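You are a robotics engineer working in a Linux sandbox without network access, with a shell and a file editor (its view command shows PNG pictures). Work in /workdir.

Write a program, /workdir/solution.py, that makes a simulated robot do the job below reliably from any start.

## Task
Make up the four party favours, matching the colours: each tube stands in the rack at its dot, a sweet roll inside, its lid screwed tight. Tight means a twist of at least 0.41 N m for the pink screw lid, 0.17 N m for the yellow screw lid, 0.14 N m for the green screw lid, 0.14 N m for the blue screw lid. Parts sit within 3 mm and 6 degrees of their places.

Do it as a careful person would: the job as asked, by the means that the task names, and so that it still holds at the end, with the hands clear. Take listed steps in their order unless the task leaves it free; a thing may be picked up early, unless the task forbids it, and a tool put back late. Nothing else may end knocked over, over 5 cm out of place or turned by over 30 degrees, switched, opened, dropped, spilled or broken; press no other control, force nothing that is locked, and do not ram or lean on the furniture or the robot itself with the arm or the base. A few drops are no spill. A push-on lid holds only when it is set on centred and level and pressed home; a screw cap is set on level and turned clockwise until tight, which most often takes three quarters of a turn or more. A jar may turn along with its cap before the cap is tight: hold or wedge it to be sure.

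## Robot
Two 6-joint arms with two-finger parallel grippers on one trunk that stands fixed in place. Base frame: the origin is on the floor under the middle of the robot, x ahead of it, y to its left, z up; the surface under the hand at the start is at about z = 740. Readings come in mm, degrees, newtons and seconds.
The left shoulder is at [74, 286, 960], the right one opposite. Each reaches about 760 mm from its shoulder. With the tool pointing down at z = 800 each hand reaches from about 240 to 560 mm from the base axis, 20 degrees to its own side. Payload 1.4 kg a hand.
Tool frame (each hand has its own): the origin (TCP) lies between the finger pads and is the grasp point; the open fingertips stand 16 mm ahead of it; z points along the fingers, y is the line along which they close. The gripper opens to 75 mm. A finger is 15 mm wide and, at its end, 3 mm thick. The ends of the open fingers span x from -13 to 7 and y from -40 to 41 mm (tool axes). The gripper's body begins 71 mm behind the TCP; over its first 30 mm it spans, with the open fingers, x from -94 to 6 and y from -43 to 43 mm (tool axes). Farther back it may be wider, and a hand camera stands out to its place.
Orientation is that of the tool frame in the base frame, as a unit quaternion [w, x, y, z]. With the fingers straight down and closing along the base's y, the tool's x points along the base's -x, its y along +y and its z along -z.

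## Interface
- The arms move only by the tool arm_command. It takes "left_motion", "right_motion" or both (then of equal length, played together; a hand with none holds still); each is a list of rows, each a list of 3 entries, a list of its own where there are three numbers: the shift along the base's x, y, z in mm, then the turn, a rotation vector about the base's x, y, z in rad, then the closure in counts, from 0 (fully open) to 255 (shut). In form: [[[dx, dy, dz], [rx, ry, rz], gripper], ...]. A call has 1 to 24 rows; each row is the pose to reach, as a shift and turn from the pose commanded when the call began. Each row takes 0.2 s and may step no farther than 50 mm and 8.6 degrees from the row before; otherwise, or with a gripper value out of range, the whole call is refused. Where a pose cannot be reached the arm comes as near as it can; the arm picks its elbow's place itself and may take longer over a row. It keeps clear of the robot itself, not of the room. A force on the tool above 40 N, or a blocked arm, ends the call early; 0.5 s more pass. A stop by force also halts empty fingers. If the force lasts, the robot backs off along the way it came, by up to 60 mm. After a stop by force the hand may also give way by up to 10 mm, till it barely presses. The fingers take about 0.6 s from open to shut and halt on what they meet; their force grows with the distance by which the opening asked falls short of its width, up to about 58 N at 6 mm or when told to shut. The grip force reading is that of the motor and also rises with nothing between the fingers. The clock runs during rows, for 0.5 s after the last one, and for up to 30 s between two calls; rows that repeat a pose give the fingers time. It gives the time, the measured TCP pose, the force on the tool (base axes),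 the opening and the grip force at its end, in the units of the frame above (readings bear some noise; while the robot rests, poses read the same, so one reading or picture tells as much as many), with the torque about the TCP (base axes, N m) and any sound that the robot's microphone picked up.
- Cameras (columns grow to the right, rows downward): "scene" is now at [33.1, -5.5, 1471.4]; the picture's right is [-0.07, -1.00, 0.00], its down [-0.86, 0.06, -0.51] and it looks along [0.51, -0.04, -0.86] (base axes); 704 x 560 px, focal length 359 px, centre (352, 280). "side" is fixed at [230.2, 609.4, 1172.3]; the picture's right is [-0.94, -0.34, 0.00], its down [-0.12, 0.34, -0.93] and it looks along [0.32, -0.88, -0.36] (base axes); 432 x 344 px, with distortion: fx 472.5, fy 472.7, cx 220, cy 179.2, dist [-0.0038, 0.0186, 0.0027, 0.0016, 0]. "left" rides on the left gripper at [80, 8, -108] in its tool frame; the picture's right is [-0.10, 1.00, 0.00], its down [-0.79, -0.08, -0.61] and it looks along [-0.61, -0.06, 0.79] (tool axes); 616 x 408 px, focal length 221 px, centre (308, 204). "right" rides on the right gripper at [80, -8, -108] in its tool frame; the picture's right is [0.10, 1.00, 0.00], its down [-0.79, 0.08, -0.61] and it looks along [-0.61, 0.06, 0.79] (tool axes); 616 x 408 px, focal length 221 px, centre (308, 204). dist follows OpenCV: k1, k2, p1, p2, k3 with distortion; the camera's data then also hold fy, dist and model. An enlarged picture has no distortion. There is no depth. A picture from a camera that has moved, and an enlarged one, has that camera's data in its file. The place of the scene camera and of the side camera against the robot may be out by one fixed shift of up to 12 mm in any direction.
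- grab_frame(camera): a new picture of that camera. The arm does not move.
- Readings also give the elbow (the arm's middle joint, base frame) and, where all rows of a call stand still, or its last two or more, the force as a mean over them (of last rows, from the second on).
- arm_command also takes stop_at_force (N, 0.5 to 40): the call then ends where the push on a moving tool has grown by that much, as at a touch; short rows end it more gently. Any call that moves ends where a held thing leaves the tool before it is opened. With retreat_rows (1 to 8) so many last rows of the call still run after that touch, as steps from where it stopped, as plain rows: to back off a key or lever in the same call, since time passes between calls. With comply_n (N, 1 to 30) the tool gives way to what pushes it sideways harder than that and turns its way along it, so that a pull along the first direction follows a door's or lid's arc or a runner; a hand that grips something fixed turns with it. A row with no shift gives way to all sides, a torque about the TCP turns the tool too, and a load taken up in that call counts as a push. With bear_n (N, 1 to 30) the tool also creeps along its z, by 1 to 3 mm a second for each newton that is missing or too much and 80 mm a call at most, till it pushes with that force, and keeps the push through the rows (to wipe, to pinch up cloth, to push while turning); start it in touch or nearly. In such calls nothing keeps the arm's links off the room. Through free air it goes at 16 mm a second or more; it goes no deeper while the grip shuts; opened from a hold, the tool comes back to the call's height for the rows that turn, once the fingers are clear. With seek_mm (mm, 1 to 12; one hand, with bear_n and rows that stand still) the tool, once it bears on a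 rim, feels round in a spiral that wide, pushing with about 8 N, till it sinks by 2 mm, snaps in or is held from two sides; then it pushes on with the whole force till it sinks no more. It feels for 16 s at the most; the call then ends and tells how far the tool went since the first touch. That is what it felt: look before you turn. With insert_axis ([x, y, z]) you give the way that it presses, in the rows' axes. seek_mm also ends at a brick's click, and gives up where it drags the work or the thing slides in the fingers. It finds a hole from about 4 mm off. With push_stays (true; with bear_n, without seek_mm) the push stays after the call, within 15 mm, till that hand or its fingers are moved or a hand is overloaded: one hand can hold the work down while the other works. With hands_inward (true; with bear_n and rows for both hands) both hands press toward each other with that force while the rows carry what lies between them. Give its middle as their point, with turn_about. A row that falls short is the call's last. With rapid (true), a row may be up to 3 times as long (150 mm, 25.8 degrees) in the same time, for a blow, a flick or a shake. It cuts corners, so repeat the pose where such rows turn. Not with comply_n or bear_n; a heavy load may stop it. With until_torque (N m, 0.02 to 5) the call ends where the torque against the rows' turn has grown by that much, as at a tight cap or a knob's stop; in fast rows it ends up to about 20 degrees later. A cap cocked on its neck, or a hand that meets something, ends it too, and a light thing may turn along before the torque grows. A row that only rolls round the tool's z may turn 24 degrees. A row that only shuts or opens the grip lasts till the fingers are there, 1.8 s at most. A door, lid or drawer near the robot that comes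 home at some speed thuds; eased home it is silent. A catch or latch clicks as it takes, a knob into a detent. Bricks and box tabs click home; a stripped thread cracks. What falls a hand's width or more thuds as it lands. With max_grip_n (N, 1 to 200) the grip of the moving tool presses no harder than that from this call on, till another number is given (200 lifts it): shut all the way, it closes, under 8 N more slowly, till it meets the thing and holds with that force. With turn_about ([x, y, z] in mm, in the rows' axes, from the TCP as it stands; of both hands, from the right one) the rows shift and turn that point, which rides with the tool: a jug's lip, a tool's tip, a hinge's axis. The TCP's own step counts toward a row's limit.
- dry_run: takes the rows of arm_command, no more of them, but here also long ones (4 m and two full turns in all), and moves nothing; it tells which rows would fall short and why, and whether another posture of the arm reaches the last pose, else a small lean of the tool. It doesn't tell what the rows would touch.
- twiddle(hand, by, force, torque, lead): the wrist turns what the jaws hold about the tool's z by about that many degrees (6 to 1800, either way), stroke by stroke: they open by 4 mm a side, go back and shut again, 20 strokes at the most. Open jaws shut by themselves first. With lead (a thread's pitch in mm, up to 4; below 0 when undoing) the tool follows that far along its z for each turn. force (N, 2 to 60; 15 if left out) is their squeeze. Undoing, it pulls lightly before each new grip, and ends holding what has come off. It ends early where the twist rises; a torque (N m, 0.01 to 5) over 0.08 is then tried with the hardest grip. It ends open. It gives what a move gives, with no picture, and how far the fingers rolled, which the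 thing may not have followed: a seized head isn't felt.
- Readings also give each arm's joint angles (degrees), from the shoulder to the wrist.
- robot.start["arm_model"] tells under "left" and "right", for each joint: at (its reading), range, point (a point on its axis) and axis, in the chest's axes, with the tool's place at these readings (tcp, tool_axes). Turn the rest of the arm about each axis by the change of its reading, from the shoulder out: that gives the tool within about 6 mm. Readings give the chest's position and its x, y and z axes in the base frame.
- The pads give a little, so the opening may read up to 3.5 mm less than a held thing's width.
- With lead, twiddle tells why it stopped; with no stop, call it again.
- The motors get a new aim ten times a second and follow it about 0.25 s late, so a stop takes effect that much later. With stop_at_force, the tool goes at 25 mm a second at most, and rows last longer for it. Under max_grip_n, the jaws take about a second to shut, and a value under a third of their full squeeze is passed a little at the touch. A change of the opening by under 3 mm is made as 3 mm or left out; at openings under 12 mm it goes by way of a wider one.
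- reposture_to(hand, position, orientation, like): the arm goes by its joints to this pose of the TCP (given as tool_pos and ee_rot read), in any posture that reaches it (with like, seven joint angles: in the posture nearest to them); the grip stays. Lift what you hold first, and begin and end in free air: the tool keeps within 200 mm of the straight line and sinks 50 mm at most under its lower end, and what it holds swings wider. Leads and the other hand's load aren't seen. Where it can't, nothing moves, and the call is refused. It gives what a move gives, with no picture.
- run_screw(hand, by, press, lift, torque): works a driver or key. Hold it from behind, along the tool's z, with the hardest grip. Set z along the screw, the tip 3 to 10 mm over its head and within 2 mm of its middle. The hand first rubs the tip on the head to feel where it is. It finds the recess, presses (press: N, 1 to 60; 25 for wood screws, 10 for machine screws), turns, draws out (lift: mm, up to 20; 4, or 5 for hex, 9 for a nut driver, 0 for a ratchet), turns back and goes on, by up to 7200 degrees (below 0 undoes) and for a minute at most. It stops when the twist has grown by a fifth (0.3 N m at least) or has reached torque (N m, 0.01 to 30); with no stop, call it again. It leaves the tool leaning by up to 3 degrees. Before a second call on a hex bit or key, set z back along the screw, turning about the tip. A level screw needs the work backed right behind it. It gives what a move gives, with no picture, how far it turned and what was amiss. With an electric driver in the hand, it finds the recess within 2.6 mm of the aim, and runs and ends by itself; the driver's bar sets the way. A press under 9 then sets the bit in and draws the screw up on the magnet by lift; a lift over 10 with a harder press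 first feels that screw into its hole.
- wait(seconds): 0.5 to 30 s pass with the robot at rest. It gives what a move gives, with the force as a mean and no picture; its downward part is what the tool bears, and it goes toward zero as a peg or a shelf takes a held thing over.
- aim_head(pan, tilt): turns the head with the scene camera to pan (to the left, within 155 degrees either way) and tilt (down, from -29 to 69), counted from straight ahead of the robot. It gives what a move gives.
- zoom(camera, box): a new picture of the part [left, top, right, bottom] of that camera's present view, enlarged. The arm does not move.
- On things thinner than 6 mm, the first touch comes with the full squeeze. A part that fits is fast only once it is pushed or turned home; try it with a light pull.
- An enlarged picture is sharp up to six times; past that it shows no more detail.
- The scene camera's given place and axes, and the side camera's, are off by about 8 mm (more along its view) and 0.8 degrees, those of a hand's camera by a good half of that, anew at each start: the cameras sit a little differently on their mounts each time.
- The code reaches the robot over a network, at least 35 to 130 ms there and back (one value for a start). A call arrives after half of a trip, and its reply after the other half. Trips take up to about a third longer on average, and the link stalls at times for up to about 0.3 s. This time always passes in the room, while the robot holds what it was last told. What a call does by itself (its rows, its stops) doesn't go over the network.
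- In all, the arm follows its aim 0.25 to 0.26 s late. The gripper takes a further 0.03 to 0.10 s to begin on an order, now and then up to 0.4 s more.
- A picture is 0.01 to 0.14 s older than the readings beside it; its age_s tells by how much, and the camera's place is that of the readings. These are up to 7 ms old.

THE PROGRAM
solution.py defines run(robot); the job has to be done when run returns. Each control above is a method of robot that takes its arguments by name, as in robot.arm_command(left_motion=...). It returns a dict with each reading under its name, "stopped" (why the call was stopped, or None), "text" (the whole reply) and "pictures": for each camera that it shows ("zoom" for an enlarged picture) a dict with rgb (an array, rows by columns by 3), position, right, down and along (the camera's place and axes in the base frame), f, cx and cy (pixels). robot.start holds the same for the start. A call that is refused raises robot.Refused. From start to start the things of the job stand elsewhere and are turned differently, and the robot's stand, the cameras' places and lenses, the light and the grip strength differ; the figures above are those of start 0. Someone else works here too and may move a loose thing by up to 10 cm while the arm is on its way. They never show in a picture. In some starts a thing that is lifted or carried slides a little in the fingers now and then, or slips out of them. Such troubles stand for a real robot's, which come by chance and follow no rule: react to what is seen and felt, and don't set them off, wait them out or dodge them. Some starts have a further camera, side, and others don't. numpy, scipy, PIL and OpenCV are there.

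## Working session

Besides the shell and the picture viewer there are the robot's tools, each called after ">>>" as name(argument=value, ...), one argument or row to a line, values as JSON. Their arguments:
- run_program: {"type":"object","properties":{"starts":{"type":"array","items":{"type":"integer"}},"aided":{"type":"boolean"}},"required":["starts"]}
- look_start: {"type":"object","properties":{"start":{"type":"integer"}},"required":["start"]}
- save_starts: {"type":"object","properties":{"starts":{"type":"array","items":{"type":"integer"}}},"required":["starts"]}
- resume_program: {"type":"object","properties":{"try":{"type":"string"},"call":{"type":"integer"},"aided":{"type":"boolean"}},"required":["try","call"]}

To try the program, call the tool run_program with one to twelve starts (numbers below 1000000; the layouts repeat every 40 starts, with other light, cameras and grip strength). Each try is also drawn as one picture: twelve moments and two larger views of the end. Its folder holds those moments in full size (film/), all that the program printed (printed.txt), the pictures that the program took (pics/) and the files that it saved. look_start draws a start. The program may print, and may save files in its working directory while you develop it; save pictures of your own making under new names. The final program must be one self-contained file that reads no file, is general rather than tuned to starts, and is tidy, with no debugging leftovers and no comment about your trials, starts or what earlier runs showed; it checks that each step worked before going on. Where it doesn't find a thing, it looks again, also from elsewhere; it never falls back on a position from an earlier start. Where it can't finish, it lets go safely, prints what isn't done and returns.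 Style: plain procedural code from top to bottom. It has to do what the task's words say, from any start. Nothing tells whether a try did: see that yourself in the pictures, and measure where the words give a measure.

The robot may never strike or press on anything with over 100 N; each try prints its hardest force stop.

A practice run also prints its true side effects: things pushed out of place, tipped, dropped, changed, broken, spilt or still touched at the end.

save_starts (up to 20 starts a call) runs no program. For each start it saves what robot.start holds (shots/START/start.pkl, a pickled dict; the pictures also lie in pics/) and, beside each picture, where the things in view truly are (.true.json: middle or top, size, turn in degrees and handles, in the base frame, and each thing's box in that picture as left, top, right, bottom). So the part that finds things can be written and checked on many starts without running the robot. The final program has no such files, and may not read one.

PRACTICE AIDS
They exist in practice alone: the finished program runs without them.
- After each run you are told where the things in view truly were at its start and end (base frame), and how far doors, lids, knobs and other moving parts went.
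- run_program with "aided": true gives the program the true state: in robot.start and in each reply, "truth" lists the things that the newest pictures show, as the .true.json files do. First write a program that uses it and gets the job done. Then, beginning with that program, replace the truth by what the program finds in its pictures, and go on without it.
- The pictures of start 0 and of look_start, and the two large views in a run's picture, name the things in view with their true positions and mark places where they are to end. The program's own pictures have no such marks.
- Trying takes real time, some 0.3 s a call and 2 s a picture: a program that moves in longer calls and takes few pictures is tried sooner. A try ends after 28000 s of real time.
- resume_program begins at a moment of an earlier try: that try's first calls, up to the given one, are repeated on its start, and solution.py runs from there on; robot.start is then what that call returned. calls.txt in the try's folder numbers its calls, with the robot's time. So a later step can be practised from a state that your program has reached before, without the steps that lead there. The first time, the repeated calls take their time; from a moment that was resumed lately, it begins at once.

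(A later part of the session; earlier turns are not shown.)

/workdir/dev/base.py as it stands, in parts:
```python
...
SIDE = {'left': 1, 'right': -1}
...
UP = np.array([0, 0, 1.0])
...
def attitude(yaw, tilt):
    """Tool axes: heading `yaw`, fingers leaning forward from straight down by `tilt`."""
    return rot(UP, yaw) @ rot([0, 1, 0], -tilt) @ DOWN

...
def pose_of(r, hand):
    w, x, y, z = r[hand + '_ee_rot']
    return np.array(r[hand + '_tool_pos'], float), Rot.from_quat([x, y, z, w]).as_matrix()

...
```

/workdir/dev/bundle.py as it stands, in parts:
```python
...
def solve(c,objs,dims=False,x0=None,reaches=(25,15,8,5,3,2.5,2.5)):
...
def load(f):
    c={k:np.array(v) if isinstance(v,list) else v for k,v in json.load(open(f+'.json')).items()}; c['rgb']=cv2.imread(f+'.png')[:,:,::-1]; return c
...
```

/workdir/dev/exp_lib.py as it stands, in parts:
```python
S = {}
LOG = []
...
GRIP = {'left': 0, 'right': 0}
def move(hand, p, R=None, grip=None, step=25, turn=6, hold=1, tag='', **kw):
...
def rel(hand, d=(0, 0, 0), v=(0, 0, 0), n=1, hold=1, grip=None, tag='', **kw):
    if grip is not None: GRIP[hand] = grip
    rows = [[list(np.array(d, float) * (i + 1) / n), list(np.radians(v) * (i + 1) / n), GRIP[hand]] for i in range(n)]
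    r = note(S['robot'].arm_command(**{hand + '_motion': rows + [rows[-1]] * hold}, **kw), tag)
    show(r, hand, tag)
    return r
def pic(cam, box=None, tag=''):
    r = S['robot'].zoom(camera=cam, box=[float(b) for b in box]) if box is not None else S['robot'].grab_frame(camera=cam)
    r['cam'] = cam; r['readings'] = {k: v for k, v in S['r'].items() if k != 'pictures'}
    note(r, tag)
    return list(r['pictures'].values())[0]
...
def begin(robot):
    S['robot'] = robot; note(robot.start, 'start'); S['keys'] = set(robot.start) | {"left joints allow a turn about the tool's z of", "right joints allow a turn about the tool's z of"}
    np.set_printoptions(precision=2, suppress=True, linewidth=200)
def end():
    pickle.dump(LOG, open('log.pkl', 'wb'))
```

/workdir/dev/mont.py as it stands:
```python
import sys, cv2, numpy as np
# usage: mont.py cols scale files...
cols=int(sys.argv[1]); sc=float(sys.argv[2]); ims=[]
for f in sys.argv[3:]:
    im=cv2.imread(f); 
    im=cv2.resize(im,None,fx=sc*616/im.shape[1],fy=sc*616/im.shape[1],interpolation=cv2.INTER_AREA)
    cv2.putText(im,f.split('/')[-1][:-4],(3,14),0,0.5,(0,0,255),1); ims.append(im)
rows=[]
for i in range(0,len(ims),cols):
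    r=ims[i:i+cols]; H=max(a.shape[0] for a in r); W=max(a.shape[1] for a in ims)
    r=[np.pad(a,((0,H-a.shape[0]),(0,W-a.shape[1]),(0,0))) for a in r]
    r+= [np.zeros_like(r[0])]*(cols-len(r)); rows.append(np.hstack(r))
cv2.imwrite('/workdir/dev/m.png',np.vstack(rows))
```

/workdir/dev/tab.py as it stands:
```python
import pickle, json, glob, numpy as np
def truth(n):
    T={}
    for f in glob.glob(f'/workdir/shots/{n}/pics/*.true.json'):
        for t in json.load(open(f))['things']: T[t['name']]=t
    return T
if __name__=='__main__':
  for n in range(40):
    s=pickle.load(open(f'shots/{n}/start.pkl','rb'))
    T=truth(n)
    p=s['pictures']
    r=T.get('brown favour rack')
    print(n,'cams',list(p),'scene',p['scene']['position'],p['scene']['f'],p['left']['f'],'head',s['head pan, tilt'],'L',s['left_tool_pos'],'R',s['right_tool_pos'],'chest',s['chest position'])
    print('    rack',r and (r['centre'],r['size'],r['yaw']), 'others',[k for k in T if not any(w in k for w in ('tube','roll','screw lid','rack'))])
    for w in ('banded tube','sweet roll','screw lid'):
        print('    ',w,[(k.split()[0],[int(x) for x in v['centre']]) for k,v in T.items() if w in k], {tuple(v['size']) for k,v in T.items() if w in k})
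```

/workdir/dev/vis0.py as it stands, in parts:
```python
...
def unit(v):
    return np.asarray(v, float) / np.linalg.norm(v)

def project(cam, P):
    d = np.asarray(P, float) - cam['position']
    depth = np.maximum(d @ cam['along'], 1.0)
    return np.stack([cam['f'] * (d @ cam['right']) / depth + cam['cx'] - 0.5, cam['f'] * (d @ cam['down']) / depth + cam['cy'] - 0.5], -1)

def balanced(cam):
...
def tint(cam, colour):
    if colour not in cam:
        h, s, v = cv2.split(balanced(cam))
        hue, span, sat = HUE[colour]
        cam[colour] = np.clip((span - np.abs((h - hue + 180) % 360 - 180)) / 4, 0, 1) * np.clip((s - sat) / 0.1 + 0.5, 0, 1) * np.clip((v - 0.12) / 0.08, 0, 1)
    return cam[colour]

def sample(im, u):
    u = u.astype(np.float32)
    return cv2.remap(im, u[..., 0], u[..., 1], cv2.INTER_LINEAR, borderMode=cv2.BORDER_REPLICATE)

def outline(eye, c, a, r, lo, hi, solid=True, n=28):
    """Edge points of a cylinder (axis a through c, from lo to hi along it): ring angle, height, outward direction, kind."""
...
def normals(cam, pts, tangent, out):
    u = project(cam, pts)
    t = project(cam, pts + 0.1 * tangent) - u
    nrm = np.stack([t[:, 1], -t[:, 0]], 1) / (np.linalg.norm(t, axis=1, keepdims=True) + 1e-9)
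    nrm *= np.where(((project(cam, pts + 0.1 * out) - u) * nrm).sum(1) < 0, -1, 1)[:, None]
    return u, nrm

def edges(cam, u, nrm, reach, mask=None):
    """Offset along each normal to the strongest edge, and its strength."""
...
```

```bash
cd /workdir
cat > dev/vis1.py <<'E'

SHAPE = {'lid': (20.3, 0.0, 17.6), 'roll': (10.5, 0.5, 75.0), 'tube': (17.2, 46.0, 64.0)}

def descend(cam, x, model, plan, prior, loose):
    """Fit the parameters x so that the model's edge points fall on the picture's edges."""
    x = np.array(x, float); x0 = x.copy()
    for reach, mask in plan:
        view, pts, tangent, out, use = model(x, mask is None)
        u, nrm = normals(view, pts, tangent, out)
        off, w = edges(cam, u, nrm, reach, mask)
        w = w * use
        if mask is None:
            w = w * (sample(loose, (u - 2.5 * nrm)[None])[0] > 0.4)
        J = np.zeros((len(u), len(x)))
        for j in range(len(x)):
            v, p = model(x + 1e-3 * np.eye(len(x))[j], mask is None)[:2]
            if len(p) == len(u):
                J[:, j] = ((project(v, p) - u) * nrm).sum(1) / 1e-3
        step = np.zeros(len(x))
        for scale in (0.6, 0.3, 0.15):
            s = max(reach * scale, 0.35)
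            W = w ** 2 / (s * s + (off - J @ step) ** 2)
            step = np.linalg.solve(J.T @ (W[:, None] * J) + np.diag(prior ** -2.0), J.T @ (W * off) - (x - x0) * prior ** -2.0)
        x += step
    good = (w > 0.15) & (np.abs(off - J @ step) < 0.9)
    return x, good[use > 0].mean()

def fit(cam, kind, colour, c, a, lean=4.0, reach=12):
    r, lo, hi = SHAPE[kind]
    mid = (lo + hi) / 2
    e1 = unit(np.cross(a, cam['right'] + 0.3 * cam['down'])); e2 = np.cross(a, e1)
    def lay(x):
        axis = unit(a + math.radians(x[3]) * e1 + math.radians(x[4]) * e2)
        return c + mid * a + x[:3] - mid * axis, axis
    def model(x, fine):
        pts, tangent, out, k = outline(cam['position'], *lay(x), r, lo, hi, kind != 'tube')
        return cam, pts, tangent, out, 1.0 * (k != 3)
    mask = tint(cam, colour)
    plan = [(reach, mask), (reach, mask), (reach * 0.6, mask), (4, mask), (2.5, None), (2, None), (2, None)]
    x, quality = descend(cam, np.zeros(5), model, plan, np.array([20, 20, 20, lean, lean]), mask)
    return *lay(x), quality

def silhouette(cam, kind, c, a):
    r, lo, hi = SHAPE[kind]
    pts, _, _, k = outline(cam['position'], c, a, r, lo, hi, kind != 'tube', 12)
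    u = project(cam, pts)
    if kind == 'tube':
        return np.vstack([u[:12], u[23:11:-1]])
    return cv2.convexHull(u.astype(np.float32))[:, 0]

def spot(cam, kind, colour, c, a, within):
    """Slide the thing's silhouette over the picture; returns its best place and the match."""
    mask = tint(cam, colour)
    poly = silhouette(cam, kind, c, a)
    depth = (c + a * sum(SHAPE[kind][1:]) / 2 - cam['position']) @ cam['along']
    px = cam['f'] / depth
    k = min(1.0, 1.0 / px)
    rim = max(2, int(4 * px * k)); far = int(within * px * k) + 1
    corner = np.floor(poly.min(0) * k) - rim - 1
    w, h = (poly.max(0) * k - corner + rim + 2).astype(int)
    inside = cv2.fillPoly(np.zeros((h, w), np.uint8), [np.round((poly * k - corner) * 8).astype(np.int32)], 1, shift=3)
    ring = cv2.dilate(inside, np.ones((2 * rim + 1,) * 2, np.uint8)) - inside
    template = (inside / inside.sum() - 0.7 * ring / ring.sum()).astype(np.float32)
    window = cv2.warpAffine(cv2.blur(mask, (int(1 / k),) * 2), np.array([[k, 0, far - corner[0]], [0, k, far - corner[1]]]), (w + 2 * far, h + 2 * far))
    _, best, _, at = cv2.minMaxLoc(cv2.matchTemplate(window, template, cv2.TM_CCORR))
    du = (np.array(at) - far) / k / px
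    return c + du[0] * cam['right'] + du[1] * cam['down'], best

def finger_edges(gap):
    lines = [([8.0, 0, 14.2], [-6.5, 0, 14.9], 5, -1), ([-6.5, 0, 14.9], [-33, 0, -22], 14, -1), ([7, 1.4, 16], [7, 6.4, -11], 12, 1), ([7, 6.5, -13], [7, 12, -26], 6, 1)]
    rows = []
    for s in (-1, 1):
        for a, b, n, side in lines:
            a, b = (np.array([a, b]) + [0, gap / 2, 0]) * [1, s, 1]
            rows += [(a + t * (b - a), unit(b - a), [0, s * side, 0]) for t in np.linspace(0, 1, n + 2)[1:-1]]
    return np.array(rows).transpose(1, 0, 2)

def mounted(hand, p, R, x=np.zeros(6)):
    s = SIDE[hand]
    axes = R @ Rot.from_rotvec(np.radians(x[3:])).as_matrix() @ np.array([[-0.0973 * s, 0.9953, 0], [-0.7870, -0.0770 * s, -0.6121], [-0.6092, -0.0594 * s, 0.7908]]).T
    return {'position': p + R @ (np.array([80, 7.75 * s, -108]) + x[:3]), 'right': axes[:, 0], 'down': axes[:, 1], 'along': axes[:, 2]}

def fit_mount(hand, pic, gap):
    v = balanced(pic)[..., 2]
    dark = np.clip((0.4 - v) / 0.12, 0, 1).astype(np.float32)
    pts, tangent, out = finger_edges(gap)
    def model(x, fine):
        return {**pic, **mounted(hand, np.zeros(3), np.eye(3), x)}, pts, tangent, out, np.ones(len(pts))
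    plan = [(r, dark) for r in (50, 50, 30, 20, 10, 5)] + [(3, None), (2, None), (2, None)]
    return descend(pic, np.zeros(6), model, plan, np.array([5, 5, 6, 0.1, 0.1, 0.1]), dark)
E
cat > dev/exp_lib2.py <<'E'

MOUNT = {}
def calibrate(hand):
    c = pic(hand, [178, 110, 438, 282], tag='cal')
    MOUNT[hand], q = fit_mount(hand, dict(c), S['r'][hand + '_finger_gap'])
    print('mount', hand, MOUNT[hand], q)
def look(hand, P, half, tag=''):
    p, R = pose_of(S['r'], hand)
    cam = {**mounted(hand, p, R, MOUNT[hand]), 'f': 220.8, 'cx': 308, 'cy': 204}
    h = min(half * cam['f'] / ((P - cam['position']) @ cam['along']), 204); w = h * 616 / 408
    u = np.clip(project(cam, P), [w, h], [616 - w, 408 - h])
    c = pic(hand, [u[0] - w, u[1] - h, u[0] + w, u[1] + h], tag=tag)
    return {**c, **mounted(hand, p, R, MOUNT[hand])}
NDRAW = [0]
def draw(cam, items, tag):
    im = cv2.resize(cam['rgb'][:, :, ::-1], None, fx=2, fy=2)
    for kind, c, a in items:
        for u in project(cam, outline(cam['position'], c, a, *SHAPE[kind], kind != 'tube')[0]): cv2.circle(im, tuple(int(v) for v in u * 2 + 1), 1, (0, 0, 255), -1)
    NDRAW[0] += 1; cv2.imwrite('d%02d_%s.png' % (NDRAW[0], tag), im)
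def see(hand, kind, colour, c, a=UP, within=30, half=65, cam=None):
    cam = cam or look(hand, c + a * sum(SHAPE[kind][1:]) / 2, half, tag=kind)
    c1, m = spot(cam, kind, colour, c, a, within)
    c2, a2, q = fit(cam, kind, colour, c1, a)
    p, R = pose_of(S['r'], hand)
    print('  see', kind, colour, 'match %.2f q %.2f' % (m, q), c2, 'lean', np.degrees(a2[:2]), 'in tool', R.T @ (c2 - p), np.degrees(R.T @ a2)[:2])
    draw(cam, [(kind, c2, a2)], kind)
    return c2, a2
def onto(a, b):
    v = np.cross(a, b)
    return Rot.from_rotvec(v / (np.linalg.norm(v) + 1e-12) * math.atan2(np.linalg.norm(v), a @ b)).as_matrix()
def true(name):
    for tag, r in reversed(LOG):
        for t in r.get('truth', []):
            if t['name'] == name: return t
def foot(name):
    t = true(name); return np.array([*t['centre'][:2], t['foot_top_z'][0]])
def tell(*names):
    for n in names:
        t = true(n); print('  TRUE', n, t['centre'], 'yaw', t['yaw'], 'tilt', t['tilt'], t['foot_top_z'])
def settle(hand, p, R, tol=0.7, **kw):
    for i in range(3):
        move(hand, p, R, **kw)
        p1, R1 = pose_of(S['r'], hand)
        if np.linalg.norm(p1 - p) < tol and np.degrees(Rot.from_matrix(R @ R1.T).magnitude()) < 0.5: break
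def held(hand, kind, colour, c, a):
    c, a = see(hand, kind, colour, c, a, within=10, half=50 if kind != 'lid' else 35)
    p, R = pose_of(S['r'], hand)
    return R.T @ (c - p), R.T @ a
def counts(gap): return int(round(255 * (1 - gap / 75)))
E
cat > dev/e3.py <<'E'
def run(robot):
    begin(robot)
    H = 'right'
    move('left', [250, 430, 1020], attitude(0, 0))
    R0 = attitude(10, 10)
    c = foot('green sweet roll'); T = foot('green banded tube'); Lc = foot('green screw lid')
    move(H, [380, -150, 960], R0)
    calibrate(H)
    move(H, c + [0, 0, 130], R0, grip=counts(50))
    c, a = see(H, 'roll', 'green', c)
    R = onto(UP, a) @ R0
    settle(H, c + a * 100, R)
    c, a = see(H, 'roll', 'green', c, a)
    R = onto(UP, a) @ R0
    settle(H, c + a * 78, R, step=10)
    c, a = see(H, 'roll', 'green', c, a)
    rel(H, grip=255, max_grip_n=15, tag='grip')
    p, R = pose_of(S['r'], H); hc, ha = R.T @ (c - p), R.T @ a
    move(H, p + [0, 0, 115], R)
    p, R = pose_of(S['r'], H)
    hc, ha = held(H, 'roll', 'green', p + R @ hc, R @ ha); tell('green sweet roll')
    R = attitude(50, 10); R = onto(R @ ha, UP) @ R
    move(H, T + [0, 0, 115] - R @ hc, R)
    c, a = T, UP
    for h in (100, 97):
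        c, a = see(H, 'tube', 'green', c, a); tell('green sweet roll', 'green banded tube')
        p, R = pose_of(S['r'], H); R = onto(R @ ha, a) @ R
        settle(H, c + a * h - R @ hc, R)
    c, a = see(H, 'tube', 'green', c, a); tell('green sweet roll', 'green banded tube')
    p, R = pose_of(S['r'], H); R = onto(R @ ha, a) @ R
    settle(H, c + a * 32 - R @ hc, R, step=10)
    see(H, 'tube', 'green', c, a); tell('green sweet roll', 'green banded tube')
    rel(H, grip=counts(35), tag='drop'); see(H, 'tube', 'green', c, a); tell('green sweet roll', 'green banded tube')
    rel(H, [0, 0, 40], n=2)
    see(H, 'tube', 'green', c, a)
    # lid
    R0 = attitude(60, 0)
    move(H, Lc + [0, 0, 150], R0, grip=counts(60))
    c, a = see(H, 'lid', 'green', Lc)
    settle(H, c + a * 60, onto(UP, a) @ R0)
    c, a = see(H, 'lid', 'green', c, a, half=45)
    settle(H, c + a * 20, onto(UP, a) @ R0, step=10)
    c, a = see(H, 'lid', 'green', c, a, half=35)
    rel(H, grip=255, max_grip_n=30, tag='grip')
    p, R = pose_of(S['r'], H); hc, ha = R.T @ (c - p), R.T @ a
    move(H, p + [0, 0, 130], R)
    p, R = pose_of(S['r'], H)
    hc, ha = held(H, 'lid', 'green', p + R @ hc, R @ ha); tell('green screw lid')
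    R = attitude(140, 0); R = onto(R @ ha, UP) @ R
    move(H, T + [0, 0, 125] - R @ hc, R)
    c, a = T, UP
    for h in (105, 97):
        c, a = see(H, 'tube', 'green', c, a); tell('green screw lid', 'green banded tube')
        p, R = pose_of(S['r'], H); R = onto(R @ ha, a) @ R
        settle(H, c + a * h - R @ hc, R)
    c, a = see(H, 'tube', 'green', c, a); tell('green screw lid', 'green banded tube')
    end()
E
cat dev/base.py dev/vis0.py dev/vis1.py dev/exp_lib.py dev/exp_lib2.py dev/e3.py > solution.py; sed -i "s/    print(tag, 't', r\['clock'\].*/    print(tag, r['clock'], hand[0], p, np.degrees(R[:2, 2]).round(1), 'j6', joints_of(r, hand)[5], 'F', r[hand + '_wrist_force'], 'T', r[hand + '_wrist_torque'], 'gap', r[hand + '_finger_gap'], r[hand + '_grasp_force'], r['stopped'] or '', *[(k,v) for k,v in r.items() if k not in S['keys'] and k not in ('truth',)])/" dev/exp_lib.py;  cat dev/base.py dev/vis0.py dev/vis1.py dev/exp_lib.py dev/exp_lib2.py dev/e3.py > solution.py
```

```text
(no output)
```

>>> run_program(
  starts=[0],
  aided=true,
)

```text
start 0: the program ran to its end; ended at 65 s after 56 calls; force stops 1, the hardest at 46 N; side effects: none; picture: runs/007_start0/film.png
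truly, at the start (base frame, mm): brown favour rack middle [595.0, -96.0, 757.0], turned 91.0 degrees; pink banded tube middle [327.0, 106.0, 785.0], turned 101.0 degrees; pink sweet roll middle [605.0, -267.0, 778.0], turned 60.0 degrees; yellow banded tube middle [477.0, 143.0, 785.0], turned 129.0 degrees; yellow sweet roll middle [310.0, -232.0, 778.0], turned 10.0 degrees; green banded tube middle [342.0, 38.0, 785.0], turned 70.0 degrees; green sweet roll middle [514.0, -242.0, 778.0], turned 5.0 degrees; blue banded tube middle [459.0, -10.0, 785.0], turned 56.0 degrees; blue sweet roll middle [460.0, -240.0, 778.0], turned 9.0 degrees; pink screw lid middle [478.0, -166.0, 749.0], turned -42.0 degrees; yellow screw lid middle [404.0, -166.0, 749.0], turned -87.0 degrees; green screw lid middle [400.0, -228.0, 749.0], turned 175.0 degrees; blue screw lid middle [352.0, -48.0, 749.0], turned -69.0 degrees; pink soap box middle [358.0, 210.0, 756.0], turned -90.0 degrees; blue yo-yo box middle [343.0, 305.0, 758.0], turned -90.0 degrees; green crayon box middle [463.0, 275.0, 753.0], turned -90.0 degrees
truly, at the end (base frame, mm): brown favour rack middle [595.0, -96.0, 757.0], turned 91.0 degrees; pink banded tube middle [327.0, 106.0, 785.0], turned 101.0 degrees; pink sweet roll middle [605.0, -267.0, 778.0], turned 60.0 degrees; yellow banded tube middle [477.0, 143.0, 785.0], turned 129.0 degrees; yellow sweet roll middle [310.0, -232.0, 778.0], turned 10.0 degrees; green banded tube middle [342.0, 38.0, 785.0], turned 70.0 degrees; green sweet roll middle [341.0, 38.0, 782.0], turned 45.0 degrees; blue banded tube middle [459.0, -10.0, 785.0], turned 56.0 degrees; blue sweet roll middle [500.0, -269.0, 751.0], turned 54.0 degrees; pink screw lid middle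 [478.0, -166.0, 749.0], turned -42.0 degrees; yellow screw lid middle [404.0, -166.0, 749.0], turned -87.0 degrees; green screw lid middle [318.0, -180.0, 749.0], turned 170.0 degrees; blue screw lid middle [352.0, -48.0, 749.0], turned -69.0 degrees; pink soap box middle [358.0, 210.0, 756.0], turned -90.0 degrees; brown shipping box back bottom flap middle [347.0, 485.0, 751.0], turned to 0.0 degrees (shut 90.0, open 0.0); brown shipping box right bottom flap middle [351.0, 455.0, 744.0], turned to -0.0 degrees (shut 90.0, open 0.0)
truly, parts that move: brown shipping box back bottom flap turns from 90 (shut) to 0 (open) degrees: 0 at the start, 0 to 0 on the way, 0 at the end; brown shipping box right bottom flap turns from 90 (shut) to 0 (open) degrees: -0 at the start, -0 to -0 on the way, -0 at the end
.69 -1.67] in tool [ 19.73 -42.95  45.75] [0.75 1.92]
grip 53.6 r [ 411.3 -261.   748. ] [-2.   1.6] j6 -48.8 F [2.1, 6.4, 30.2] T [-0.09, 0.01, 0.01] gap 0.0 12.6  ('left_mean force', [-0.44, -0.47, -0.53]) ('right_mean force', [0.21, 6.91, 30.9]) ('stops so far', '1, the hardest at 46 N')
 55.5 r [ 412.4 -262.9  864.3] [-1.5  1.8] j6 -49.5 F [-0.2, 0.1, -0.7] T [0.06, -0.01, -0.02] gap 0.0 9.0  ('stops so far', '1, the hardest at 46 N')
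  see lid green match 0.00 q 0.00 [ 440.24 -309.08  809.38] lean [ 0.24 -1.8 ] in tool [ 26.78 -49.28  52.71] [0.69 1.1 ]
  TRUE green screw lid [318.0, -180.0, 749.0] yaw 170.0 tilt 0 [740.0, 758.0]
 59.2 r [289.5  17.5 919.2] [ 0.2 -1.2] j6 -79.1 F [-2.7, -2.1, -1.3] T [0.02, -0.02, -0.02] gap 0.0 8.6  ('stops so far', '1, the hardest at 46 N')
  see tube green match 0.61 q 0.64 [337.12  38.7  741.8 ] lean [ 2.18 -0.28] in tool [ 19.98 -49.3  177.08] [ 2.73 -0.42]
  TRUE green screw lid [318.0, -180.0, 749.0] yaw 170.0 tilt 0 [740.0, 758.0]
  TRUE green banded tube [342.0, 38.0, 785.0] yaw 70.0 tilt 0 [740.0, 830.0]
 60.2 r [291.7  17.7 903.1] [-2.1 -1.1] j6 -80.1 F [0.3, 0.9, 1.0] T [-0.03, 0.01, -0.01] gap 0.0 8.5  ('stops so far', '1, the hardest at 46 N')
 61.2 r [291.6  19.  901. ] [-2.5 -1.1] j6 -80.6 F [-1.6, -2.4, -0.9] T [-0.02, -0.04, -0.01] gap 0.0 8.9  ('stops so far', '1, the hardest at 46 N')
 62.1 r [290.9  19.  900.9] [-2.5 -1.2] j6 -80.5 F [1.5, 2.1, -0.1] T [0.03, 0.03, 0.0] gap 0.0 9.2  ('stops so far', '1, the hardest at 46 N')
  see tube green match 0.68 q 0.66 [337.27  40.35 741.17] lean [ 2.13 -0.52] in tool [ 25.22 -52.98 157.09] [0.8  1.53]
  TRUE green screw lid [318.0, -180.0, 749.0] yaw 170.0 tilt 0 [740.0, 758.0]
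  TRUE green banded tube [342.0, 38.0, 785.0] yaw 70.0 tilt 0 [740.0, 830.0]
 63.2 r [290.5  18.9 894.7] [-2.4 -0.7] j6 -80.1 F [-0.9, -1.6, -0.1] T [-0.01, -0.02, 0.01] gap 0.0 7.8  ('stops so far', '1, the hardest at 46 N')
 64.2 r [290.1  19.8 892.6] [-2.1 -0.7] j6 -80.2 F [1.3, 0.1, 0.2] T [0.01, 0.05, -0.03] gap 0.0 8.9  ('stops so far', '1, the hardest at 46 N')
 65.1 r [291.1  19.4 892.5] [-1.9 -0.6] j6 -80.3 F [-1.5, -0.9, -1.3] T [-0.02, 0.02, 0.0] gap 0.0 8.6  ('stops so far', '1, the hardest at 46 N')
  see tube green match 0.67 q 0.67 [337.6   40.49 741.2 ] lean [ 2.09 -0.5 ] in tool [ 24.99 -50.55 149.39] [0.84 0.78]
  TRUE green screw lid [318.0, -180.0, 749.0] yaw 170.0 tilt 0 [740.0, 758.0]
  TRUE green banded tube [342.0, 38.0, 785.0] yaw 70.0 tilt 0 [740.0, 830.0]
```

```bash
cd /workdir/runs/007_start0; head -48 printed.txt | cut -c1-210; ls; python3 - <<'E'
import pickle
for i,(tag,r) in enumerate(pickle.load(open('log.pkl','rb'))):
    for t in r.get('truth',[]):
        if t['name']=='green screw lid': print(i,t['centre'][:2],end='; ')
E
```

```text
 4.2 l [ 248.8  431.5 1020.6] [-0.1  0.3] j6 -29.2 F [-2.2, 0.0, -0.3] T [-0.05, -0.01, 0.0] gap 75.1 0.0 
 8.1 r [ 379.1 -149.5  960.8] [9.9 2. ] j6 14.2 F [-2.1, -1.3, 0.1] T [0.04, 0.03, 0.0] gap 75.1 0.1 
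mount right [-3.31  2.64  0.83 -0.12 -0.02  0.04] 0.7702702702702703
 10.5 r [ 515.5 -243.   869.1] [10.   1.2] j6 -2.2 F [-3.1, 0.0, -0.3] T [-0.02, 0.0, -0.01] gap 49.9 0.0 
  see roll green match 0.85 q 0.88 [ 512.15 -241.63  742.41] lean [-0.21 -0.7 ] in tool [ 25.22   3.   124.17] [-9.71 -1.15]
 11.8 r [ 511.  -242.7  843. ] [9.9 2.4] j6 -2.8 F [2.8, 0.2, -1.7] T [0.01, -0.02, -0.05] gap 49.9 0.1 
 12.8 r [ 512.3 -242.7  843. ] [10.   2.4] j6 -2.8 F [-2.3, 0.0, -0.4] T [0.01, 0.0, -0.03] gap 49.9 0.1 
 13.7 r [ 512.2 -242.6  842.9] [10.   2.4] j6 -2.8 F [-2.0, 0.3, 0.2] T [0.01, 0.03, -0.02] gap 49.9 0.0 
  see roll green match 0.84 q 0.93 [ 512.88 -243.44  741.68] lean [-0.29 -0.72] in tool [17.59 -2.01 99.67] [-9.85 -0.06]
 15.2 r [ 512.1 -244.9  819.3] [10.1  2.7] j6 -3.0 F [0.6, -0.2, 0.5] T [-0.03, 0.01, -0.03] gap 49.9 0.1 
 16.1 r [ 512.8 -244.1  818.5] [10.1  2.7] j6 -3.3 F [-2.2, -1.0, -0.2] T [0.02, 0.0, -0.04] gap 49.9 0.0 
 17.1 r [ 513.1 -244.   819.5] [10.1  2.4] j6 -3.2 F [-1.7, 0.2, 0.0] T [-0.03, -0.03, -0.01] gap 49.9 0.1 
  see roll green match 0.83 q 0.80 [ 513.04 -241.68  741.75] lean [-0.38 -0.8 ] in tool [13.71  1.55 76.55] [-9.85 -0.17]
grip 20.1 r [ 512.8 -244.5  819.8] [9.9 2.3] j6 -3.3 F [-2.5, -0.7, -0.2] T [-0.01, 0.0, -0.01] gap 20.0 14.4  ('left_mean force', [0.15, 0.26, 0.11]) ('right_mean force', [-0.98, -0.25, -0.34])
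 21.9 r [ 512.7 -245.3  934.3] [10.   2.3] j6 -3.3 F [-2.3, 0.1, -1.5] T [0.01, -0.04, -0.03] gap 20.0 14.9 
  see roll green match 0.77 q 0.74 [ 513.91 -243.06  858.89] lean [-1.03 -2.01] in tool [11.92  1.37 74.5 ] [-8.89 -1.33]
  TRUE green sweet roll [515.0, -243.0, 894.0] yaw 5.0 tilt 1 [856.0, 932.0]
 25.8 r [339.8  38.8 930.5] [6.7 6. ] j6 0.7 F [-1.8, -1.7, -2.5] T [0.04, -0.02, 0.03] gap 20.0 14.7 
  see tube green match 0.76 q 0.73 [341.31  34.85 743.93] lean [ 0.77 -0.48] in tool [ 30.95   0.36 184.03] [-9.   -2.14]
  TRUE green sweet roll [339.0, 43.0, 889.0] yaw 45.0 tilt 1 [850.0, 927.0]
  TRUE green banded tube [342.0, 38.0, 785.0] yaw 70.0 tilt 0 [740.0, 830.0]
 26.9 r [344.4  33.5 919.1] [5.9 6.3] j6 -0.1 F [1.9, 2.3, 0.7] T [-0.02, -0.01, -0.01] gap 20.0 14.6 
 27.8 r [344.1  34.2 920.4] [5.9 6.5] j6 -0.5 F [1.4, 2.0, 0.3] T [0.0, 0.0, 0.0] gap 20.0 14.7 
 28.7 r [343.2  34.  918.4] [5.8 6.5] j6 -0.4 F [2.0, 2.7, 0.9] T [-0.04, 0.01, -0.01] gap 20.0 14.8 
  see tube green match 0.74 q 0.73 [340.91  36.13 743.48] lean [ 0.8  -0.57] in tool [ 26.37   4.03 172.9 ] [-8.76 -1.27]
  TRUE green sweet roll [343.0, 38.0, 876.0] yaw 45.0 tilt 1 [838.0, 915.0]
  TRUE green banded tube [342.0, 38.0, 785.0] yaw 70.0 tilt 0 [740.0, 830.0]
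 29.8 r [342.9  34.5 916.9] [5.8 6.5] j6 -0.4 F [1.6, 1.6, 0.9] T [-0.01, 0.01, -0.02] gap 20.0 14.4 
 30.9 r [343.2  35.3 915.5] [6.1 6.4] j6 -0.4 F [-3.1, -5.7, -1.5] T [0.04, 0.01, 0.01] gap 20.0 14.6 
  see tube green match 0.73 q 0.73 [339.85  35.96 743.54] lean [ 0.86 -0.52] in tool [ 28.03   4.84 169.63] [-8.95 -1.6 ]
  TRUE green sweet roll [344.0, 39.0, 874.0] yaw 45.0 tilt 1 [836.0, 912.0]
  TRUE green banded tube [342.0, 38.0, 785.0] yaw 70.0 tilt 0 [740.0, 830.0]
 33.1 r [340.6  34.8 852.3] [6.2 6.7] j6 -0.1 F [0.3, -0.5, 1.0] T [-0.02, -0.02, 0.02] gap 20.0 14.4 
 34.1 r [341.9  35.9 850.3] [5.7 6.9] j6 -0.2 F [-1.6, -2.7, -0.4] T [0.0, -0.02, 0.01] gap 20.0 14.6 
 35.0 r [341.5  36.1 850.4] [5.8 6.5] j6 -0.4 F [0.7, 1.0, -0.4] T [0.05, -0.04, -0.01] gap 20.0 14.4 
  see tube green match 0.81 q 0.80 [341.34  36.47 742.34] lean [ 0.83 -0.43] in tool [ 16.22   0.96 106.83] [-8.88 -1.23]
  TRUE green sweet roll [342.0, 39.0, 809.0] yaw 45.0 tilt 1 [770.0, 847.0]
  TRUE green banded tube [342.0, 38.0, 785.0] yaw 70.0 tilt 0 [740.0, 830.0]
drop 36.3 r [341.2  34.7 850. ] [5.6 6.3] j6 -0.4 F [0.2, -0.5, -0.7] T [0.0, -0.03, 0.0] gap 35.1 0.0  ('left_mean force', [0.01, 0.07, 0.2]) ('right_mean force', [0.41, 0.35, -0.44])
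  see tube green match 0.79 q 0.80 [341.55  35.92 742.46] lean [ 0.99 -0.44] in tool [ 14.69   1.11 106.54] [-8.72 -1.36]
  TRUE green sweet roll [341.0, 38.0, 782.0] yaw 45.0 tilt 0 [744.0, 820.0]
  TRUE green banded tube [342.0, 38.0, 785.0] yaw 70.0 tilt 0 [740.0, 830.0]
 37.5 r [341.7  35.  889.1] [5.6 6.3] j6 -0.5 F [0.2, -0.1, -0.5] T [0.04, -0.03, -0.01] gap 35.1 0.1 
  see tube green match 0.80 q 0.77 [341.11  35.98 743.61] lean [ 0.81 -0.54] in tool [ 21.05   1.9  143.95] [-8.53 -1.29]
 40.6 r [ 399.4 -227.5  890.4] [0.3 0. ] j6 -42.7 F [0.9, 0.5, -0.4] T [0.0, 0.02, 0.0] gap 60.0 0.0 
  see lid green match 0.93 q 0.80 [ 397.88 -225.96  741.62] lean [ 0.69 -1.67] in tool [ -0.2    2.64 148.77] [ 0.96 -1.65]
 42.3 r [ 398.1 -228.1  801.9] [-0.8  1.6] j6 -43.9 F [1.5, 0.7, 0.4] T [-0.06, 0.06, 0.02] gap 60.0 0.1 
 43.2 r [ 399.2 -227.3  802.4] [-0.7  1.7] j6 -43.9 F [-1.8, 0.1, -0.6] T [-0.04, 0.0, 0.01] gap 60.0 0.1 
calls.txt
d01_roll.png
d02_roll.png
d03_roll.png
d04_roll.png
d05_tube.png
d06_tube.png
d07_tube.png
d08_tube.png
d09_tube.png
d10_tube.png
d11_lid.png
d12_lid.png
d13_lid.png
d14_lid.png
d15_tube.png
d16_tube.png
d17_tube.png
film
film.png
log.pkl
pics
printed.txt
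solution.py
0 [400.0, -228.0]; 1 [400.0, -228.0]; 2 [400.0, -228.0]; 3 [400.0, -228.0]; 4 [400.0, -228.0]; 5 [400.0, -228.0]; 6 [400.0, -228.0]; 7 [400.0, -228.0]; 8 [400.0, -228.0]; 9 [400.0, -228.0]; 10 [400.0, -228.0]; 11 [400.0, -228.0]; 12 [400.0, -228.0]; 13 [400.0, -228.0]; 14 [400.0, -228.0]; 15 [400.0, -228.0]; 16 [400.0, -228.0]; 17 [400.0, -228.0]; 18 [400.0, -228.0]; 19 [400.0, -228.0]; 20 [400.0, -228.0]; 21 [400.0, -228.0]; 22 [400.0, -228.0]; 23 [400.0, -228.0]; 24 [400.0, -228.0]; 25 [400.0, -228.0]; 26 [400.0, -228.0]; 27 [400.0, -228.0]; 28 [400.0, -228.0]; 29 [400.0, -228.0]; 30 [400.0, -228.0]; 31 [400.0, -228.0]; 32 [400.0, -228.0]; 33 [400.0, -228.0]; 34 [400.0, -228.0]; 35 [400.0, -228.0]; 36 [355.0, -202.0]; 37 [318.0, -180.0]; 38 [318.0, -180.0]; 39 [318.0, -180.0]; 40 [318.0, -180.0]; 41 [318.0, -180.0]; 42 [318.0, -180.0]; 43 [318.0, -180.0]; 44 [318.0, -180.0]; 45 [318.0, -180.0]; 46 [318.0, -180.0]; 47 [318.0, -180.0]; 48 [318.0, -180.0]; 49 [318.0, -180.0]; 50 [318.0, -180.0]; 51 [318.0, -180.0]; 52 [318.0, -180.0]; 53 [318.0, -180.0]; 54 [318.0, -180.0]; 55 [318.0, -180.0]; 56 [318.0, -180.0]; 
```

```bash
cd /workdir; sed -n 34,39p runs/007_start0/calls.txt; cat > dev/e4.py <<'E'
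def run(robot):
    begin(robot)
    H = 'right'
    MOUNT[H] = np.array([-3.31, 2.64, 0.83, -0.12, -0.02, 0.04])
    GRIP[H] = counts(60)
    p, R = pose_of(S['r'], H)
    move(H, p + [0, 0, 100], R)
    pic('scene')
    T = foot('green banded tube'); Lc = foot('green screw lid')
    R0 = attitude(60, 0)
    move(H, Lc + [0, 0, 150], R0, grip=counts(60))
    c, a = see(H, 'lid', 'green', Lc)
    move(H, c + a * 60, onto(UP, a) @ R0)
    c, a = see(H, 'lid', 'green', c, a, half=45)
    move(H, c + a * 20, onto(UP, a) @ R0, step=10)
    c, a = see(H, 'lid', 'green', c, a, half=35)
    move(H, c + a * 20, onto(UP, a) @ R0, step=10)
    c, a = see(H, 'lid', 'green', c, a, half=35)
    rel(H, grip=255, max_grip_n=30, tag='grip')
    p, R = pose_of(S['r'], H); hc, ha = R.T @ (c - p), R.T @ a
    move(H, p + [0, 0, 130], R)
    p, R = pose_of(S['r'], H)
    hc, ha = held(H, 'lid', 'green', p + R @ hc, R @ ha); tell('green screw lid')
    R = attitude(140, 0); R = onto(R @ ha, UP) @ R
    move(H, T + [0, 0, 125] - R @ hc, R)
    c, a = T, UP
    for h in (105, 97, 97):
        c, a = see(H, 'tube', 'green', c, a); tell('green screw lid')
        p, R = pose_of(S['r'], H); R = onto(R @ ha, a) @ R
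        move(H, c + a * h - R @ hc, R)
    c, a = see(H, 'tube', 'green', c, a); tell('green screw lid', 'green banded tube')
    r = rel(H, -a * 8, n=2, hold=6, bear_n=5, tag='bear'); print(r['text'][-300:])
    c, a = see(H, 'tube', 'green', c, a); tell('green screw lid', 'green banded tube')
    for i in range(5):
        r = rel(H, v=-a * 40, n=5, hold=0, bear_n=5, tag='turn')
        c, a2 = see(H, 'tube', 'green', c, a); tell('green screw lid', 'green banded tube')
    end()
E
cat dev/base.py dev/vis0.py dev/vis1.py dev/exp_lib.py dev/exp_lib2.py dev/e4.py > solution.py
```

```text
34 40.6 s arm_command
35 40.6 s zoom
36 42.3 s arm_command
37 43.2 s arm_command
38 44.2 s arm_command
39 44.2 s zoom
```

>>> resume_program(
  try="runs/007_start0",
  call=37,
  aided=true,
)

```text
start 0: the program ran to its end; ended at 74 s after 33 calls; force stops 0; side effects: favour lid green is still touched; picture: runs/008_start0/film.png
truly, at the start (base frame, mm): brown favour rack middle [595.0, -96.0, 757.0], turned 91.0 degrees; pink banded tube middle [327.0, 106.0, 785.0], turned 101.0 degrees; pink sweet roll middle [605.0, -267.0, 778.0], turned 60.0 degrees; yellow banded tube middle [477.0, 143.0, 785.0], turned 129.0 degrees; yellow sweet roll middle [310.0, -232.0, 778.0], turned 10.0 degrees; green banded tube middle [342.0, 38.0, 785.0], turned 70.0 degrees; green sweet roll middle [514.0, -242.0, 778.0], turned 5.0 degrees; blue banded tube middle [459.0, -10.0, 785.0], turned 56.0 degrees; blue sweet roll middle [460.0, -240.0, 778.0], turned 9.0 degrees; pink screw lid middle [478.0, -166.0, 749.0], turned -42.0 degrees; yellow screw lid middle [404.0, -166.0, 749.0], turned -87.0 degrees; green screw lid middle [400.0, -228.0, 749.0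], turned 175.0 degrees; blue screw lid middle [352.0, -48.0, 749.0], turned -69.0 degrees; pink soap box middle [358.0, 210.0, 756.0], turned -90.0 degrees; blue yo-yo box middle [343.0, 305.0, 758.0], turned -90.0 degrees; green crayon box middle [463.0, 275.0, 753.0], turned -90.0 degrees
truly, at the end (base frame, mm): brown favour rack middle [595.0, -96.0, 757.0], turned 91.0 degrees; pink banded tube middle [327.0, 106.0, 785.0], turned 101.0 degrees; pink sweet roll middle [605.0, -267.0, 778.0], turned 60.0 degrees; yellow banded tube middle [477.0, 143.0, 785.0], turned 129.0 degrees; yellow sweet roll middle [310.0, -232.0, 778.0], turned 10.0 degrees; green banded tube middle [347.0, 47.0, 785.0], turned -39.0 degrees; green sweet roll middle [346.0, 44.0, 782.0], turned -58.0 degrees; blue banded tube middle [459.0, -10.0, 785.0], turned 56.0 degrees; blue sweet roll middle [460.0, -240.0, 778.0], turned 9.0 degrees; pink screw lid middle [478.0, -166.0, 749.0], turned -42.0 degrees; yellow screw lid middle [404.0, -166.0, 749.0], turned -87.0 degrees; green screw lid middle [348.0, 45.0, 829.0], turned 53.0 degrees; blue screw lid middle [352.0, -48.0, 749.0], turned -69.0 degrees; pink soap box middle [358.0, 210.0, 756.0], turned -90.0 degrees; green crayon box middle [463.0, 275.0, 753.0], turned -90.0 degrees; blue yo-yo box middle [343.0, 305.0, 758.0], turned -90.0 degrees
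truly, parts that move: brown shipping box back bottom flap turns from 90 (shut) to 0 (open) degrees: 0 at the start, 0 to 0 on the way, 0 at the end; brown shipping box right bottom flap turns from 90 (shut) to 0 (open) degrees: -0 at the start, -0 to -0 on the way, -0 at the end
n force', [0.81, 1.82, 4.92])
9
right_joint angles: [55.1, 44.5, 0.0, 74.4, 62.3, 88.7, -85.0]
right_elbow: [177.0, -132.0, 1147.9]
right joints allow a turn about the tool's z of: [210.0, -30.0]
chest position: [-0.1, 0.1, 960.1]
chest axes: [[1.0, 0.0, 0.0001], [0.0, 1.0, 0.0], [-0.0001, 0.0, 1.0]]
head pan, tilt: [-3.9, 59.0]
  see tube green match 0.57 q 0.83 [340.76  38.65 743.43] lean [ 2.91 -0.91] in tool [-0.92 -0.12 98.52] [ 1.65 -0.01]
  TRUE green screw lid [343.0, 39.0, 829.0] yaw -108.0 tilt 1 [820.0, 838.0]
  TRUE green banded tube [342.0, 39.0, 785.0] yaw 70.0 tilt 1 [740.0, 830.0]
turn 66.7 r [345.5  35.9 841.7] [-1.8 -1.1] j6 -47.1 F [-4.4, -5.8, 6.5] T [0.05, -0.07, 0.07] gap 40.0 28.8 
  see tube green match 0.62 q 0.81 [342.33  35.27 742.51] lean [ 2.1  -0.56] in tool [-1.2  -0.12 99.23] [ 1.66 -0.03]
  TRUE green screw lid [344.0, 37.0, 829.0] yaw -147.0 tilt 0 [820.0, 838.0]
  TRUE green banded tube [344.0, 36.0, 785.0] yaw 31.0 tilt 0 [740.0, 830.0]
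turn 68.4 r [344.1  36.6 842.9] [-3.1 -0.4] j6 -10.4 F [2.5, 3.4, 10.7] T [0.03, -0.16, 0.09] gap 40.0 29.1 
  see tube green match 0.62 q 0.81 [339.65  36.87 743.7 ] lean [ 2.18 -0.99] in tool [-1.33 -0.21 99.29] [1.68 0.05]
  TRUE green screw lid [342.0, 39.0, 829.0] yaw 173.0 tilt 1 [820.0, 838.0]
  TRUE green banded tube [341.0, 39.0, 785.0] yaw 12.0 tilt 1 [740.0, 830.0]
turn 70.1 r [344.   37.7 843.4] [-3.8  0.6] j6 25.5 F [3.4, 2.8, 7.5] T [-0.03, -0.19, 0.0] gap 40.0 29.1 
  see tube green match 0.55 q 0.81 [338.74  39.02 744.24] lean [ 2.27 -1.13] in tool [-1.4 -0.2 99.3] [1.66 0.04]
  TRUE green screw lid [343.0, 40.0, 829.0] yaw 133.0 tilt 1 [819.0, 838.0]
  TRUE green banded tube [342.0, 41.0, 785.0] yaw 0.0 tilt 1 [740.0, 831.0]
turn 71.8 r [343.9  39.5 842.9] [-4.   1.7] j6 63.0 F [-0.3, -1.4, 6.7] T [-0.08, -0.15, 0.02] gap 40.0 29.5 
  see tube green match 0.55 q 0.84 [338.35  41.82 744.06] lean [ 2.36 -1.1 ] in tool [-1.52 -0.18 99.02] [1.75 0.05]
  TRUE green screw lid [344.0, 43.0, 829.0] yaw 93.0 tilt 2 [819.0, 838.0]
  TRUE green banded tube [343.0, 43.0, 785.0] yaw -14.0 tilt 2 [740.0, 831.0]
turn 73.4 r [345.6  42.6 842.8] [-3.1  3.3] j6 102.7 F [3.6, 2.6, 6.7] T [-0.13, -0.12, 0.04] gap 40.0 28.7 
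  see tube green match 0.57 q 0.81 [340.96  46.77 744.38] lean [ 2.13 -1.63] in tool [-1.63 -0.06 98.6 ] [ 1.92 -0.06]
  TRUE green screw lid [348.0, 45.0, 829.0] yaw 53.0 tilt 2 [819.0, 839.0]
  TRUE green banded tube [347.0, 47.0, 785.0] yaw -39.0 tilt 2 [740.0, 831.0]
```

```bash
cd /workdir/runs/008_start0; grep -n -B22 '^bear' printed.txt | cut -c1-190 | tail -22; tail -14 calls.txt | tr '\n' ';'; python3 ../../dev/mont.py 3 0.8 d04_lid.png d05_lid.png d06_tube.png d09_tube.png d10_tube.png d15_tube.png
```

```text
6- 50.2 r [ 318.  -180.9  759.1] [-2.3  0.5] j6 -31.6 F [-1.1, -2.4, -0.3] T [-0.01, 0.03, 0.01] gap 60.0 0.2 
7-  see lid green match 0.91 q 0.60 [ 317.58 -180.36  740.49] lean [ 1.69 -0.41] in tool [-0.48 -0.1  18.61] [0.2  0.58]
8- 51.3 r [ 317.7 -180.6  759.5] [-1.9  0.6] j6 -31.5 F [0.9, 0.7, -0.2] T [-0.02, -0.03, 0.04] gap 60.0 0.1 
9-  see lid green match 0.92 q 0.60 [ 317.76 -180.21  740.68] lean [ 1.69 -0.63] in tool [-0.51 -0.51 18.81] [0.15 0.19]
10-grip 53.9 r [ 317.6 -180.7  759.9] [-1.7  0.2] j6 -30.9 F [0.1, -0.8, 0.6] T [0.01, -0.03, 0.0] gap 40.0 28.6  ('left_mean force', [-0.1, 0.23, -0.03]) ('right_mean force', [-0.19, -0.31,
11- 55.8 r [ 318.1 -181.   890.1] [-1.7  0.2] j6 -31.0 F [1.9, 0.7, -0.9] T [0.03, -0.02, -0.04] gap 40.0 28.6 
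12-  see lid green match 0.93 q 0.67 [ 317.34 -181.37  869.14] lean [ 1.33 -0.42] in tool [ 0.45 -0.11 20.97] [0.37 0.22]
13-  TRUE green screw lid [317.0, -181.0, 877.0] yaw 172.0 tilt 1 [867.0, 886.0]
14- 59.5 r [341.1  39.  886.4] [ 0.4 -0. ] j6 -83.7 F [-3.6, -5.0, -0.5] T [0.03, -0.02, 0.02] gap 40.0 28.8 
15-  see tube green match 0.65 q 0.64 [338.84  38.07 742.05] lean [ 2.13 -0.34] in tool [ -1.84   2.73 144.33] [ 2.13 -1.34]
16-  TRUE green screw lid [340.0, 39.0, 873.0] yaw -108.0 tilt 2 [863.0, 883.0]
17- 60.6 r [343.   37.5 868.6] [-2.  -0.4] j6 -85.0 F [3.2, 3.9, 0.4] T [-0.07, -0.02, 0.02] gap 40.0 29.1 
18-  see tube green match 0.75 q 0.71 [339.83  38.45 741.88] lean [ 2.21 -0.54] in tool [ -0.25  -2.14 126.75] [0.78 0.56]
19-  TRUE green screw lid [341.0, 38.0, 855.0] yaw -108.0 tilt 1 [846.0, 864.0]
20- 61.7 r [343.5  37.  859.6] [-2.4  0. ] j6 -85.2 F [0.6, -0.3, 1.2] T [-0.03, 0.02, 0.0] gap 40.0 28.9 
21-  see tube green match 0.75 q 0.71 [339.64  38.   740.83] lean [ 2.37 -0.37] in tool [  0.29  -1.48 118.83] [0.17 0.3 ]
22-  TRUE green screw lid [342.0, 37.0, 846.0] yaw -108.0 tilt 1 [837.0, 856.0]
23- 62.8 r [343.7  38.8 858.9] [-2.1  0. ] j6 -85.0 F [-0.8, -0.2, 0.6] T [-0.02, 0.01, 0.01] gap 40.0 28.7 
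24-  see tube green match 0.75 q 0.67 [338.68  38.88 741.38] lean [ 2.28 -0.38] in tool [ -0.63   0.47 117.62] [0.39 0.14]
25-  TRUE green screw lid [343.0, 38.0, 846.0] yaw -108.0 tilt 1 [836.0, 855.0]
26-  TRUE green banded tube [342.0, 38.0, 785.0] yaw 70.0 tilt 0 [740.0, 830.0]
27:bear 65.0 r [344.2  38.2 841.9] [-1.6 -0.1] j6 -85.0 F [0.8, 2.9, 6.3] T [0.0, 0.08, 0.02] gap 40.0 28.9  ('left_mean force', [-0.22, 0.22, 0.0]) ('right_mean force', [0.81, 1.82, 4.92])
57 62.8 s arm_command;58 62.8 s zoom;59 65.0 s arm_command;60 65.1 s zoom;61 66.7 s arm_command;62 66.8 s zoom;63 68.4 s arm_command;64 68.5 s zoom;65 70.1 s arm_command;66 70.1 s zoom;67 71.8 s arm_command;68 71.8 s zoom;69 73.4 s arm_command;70 73.5 s zoom;
```

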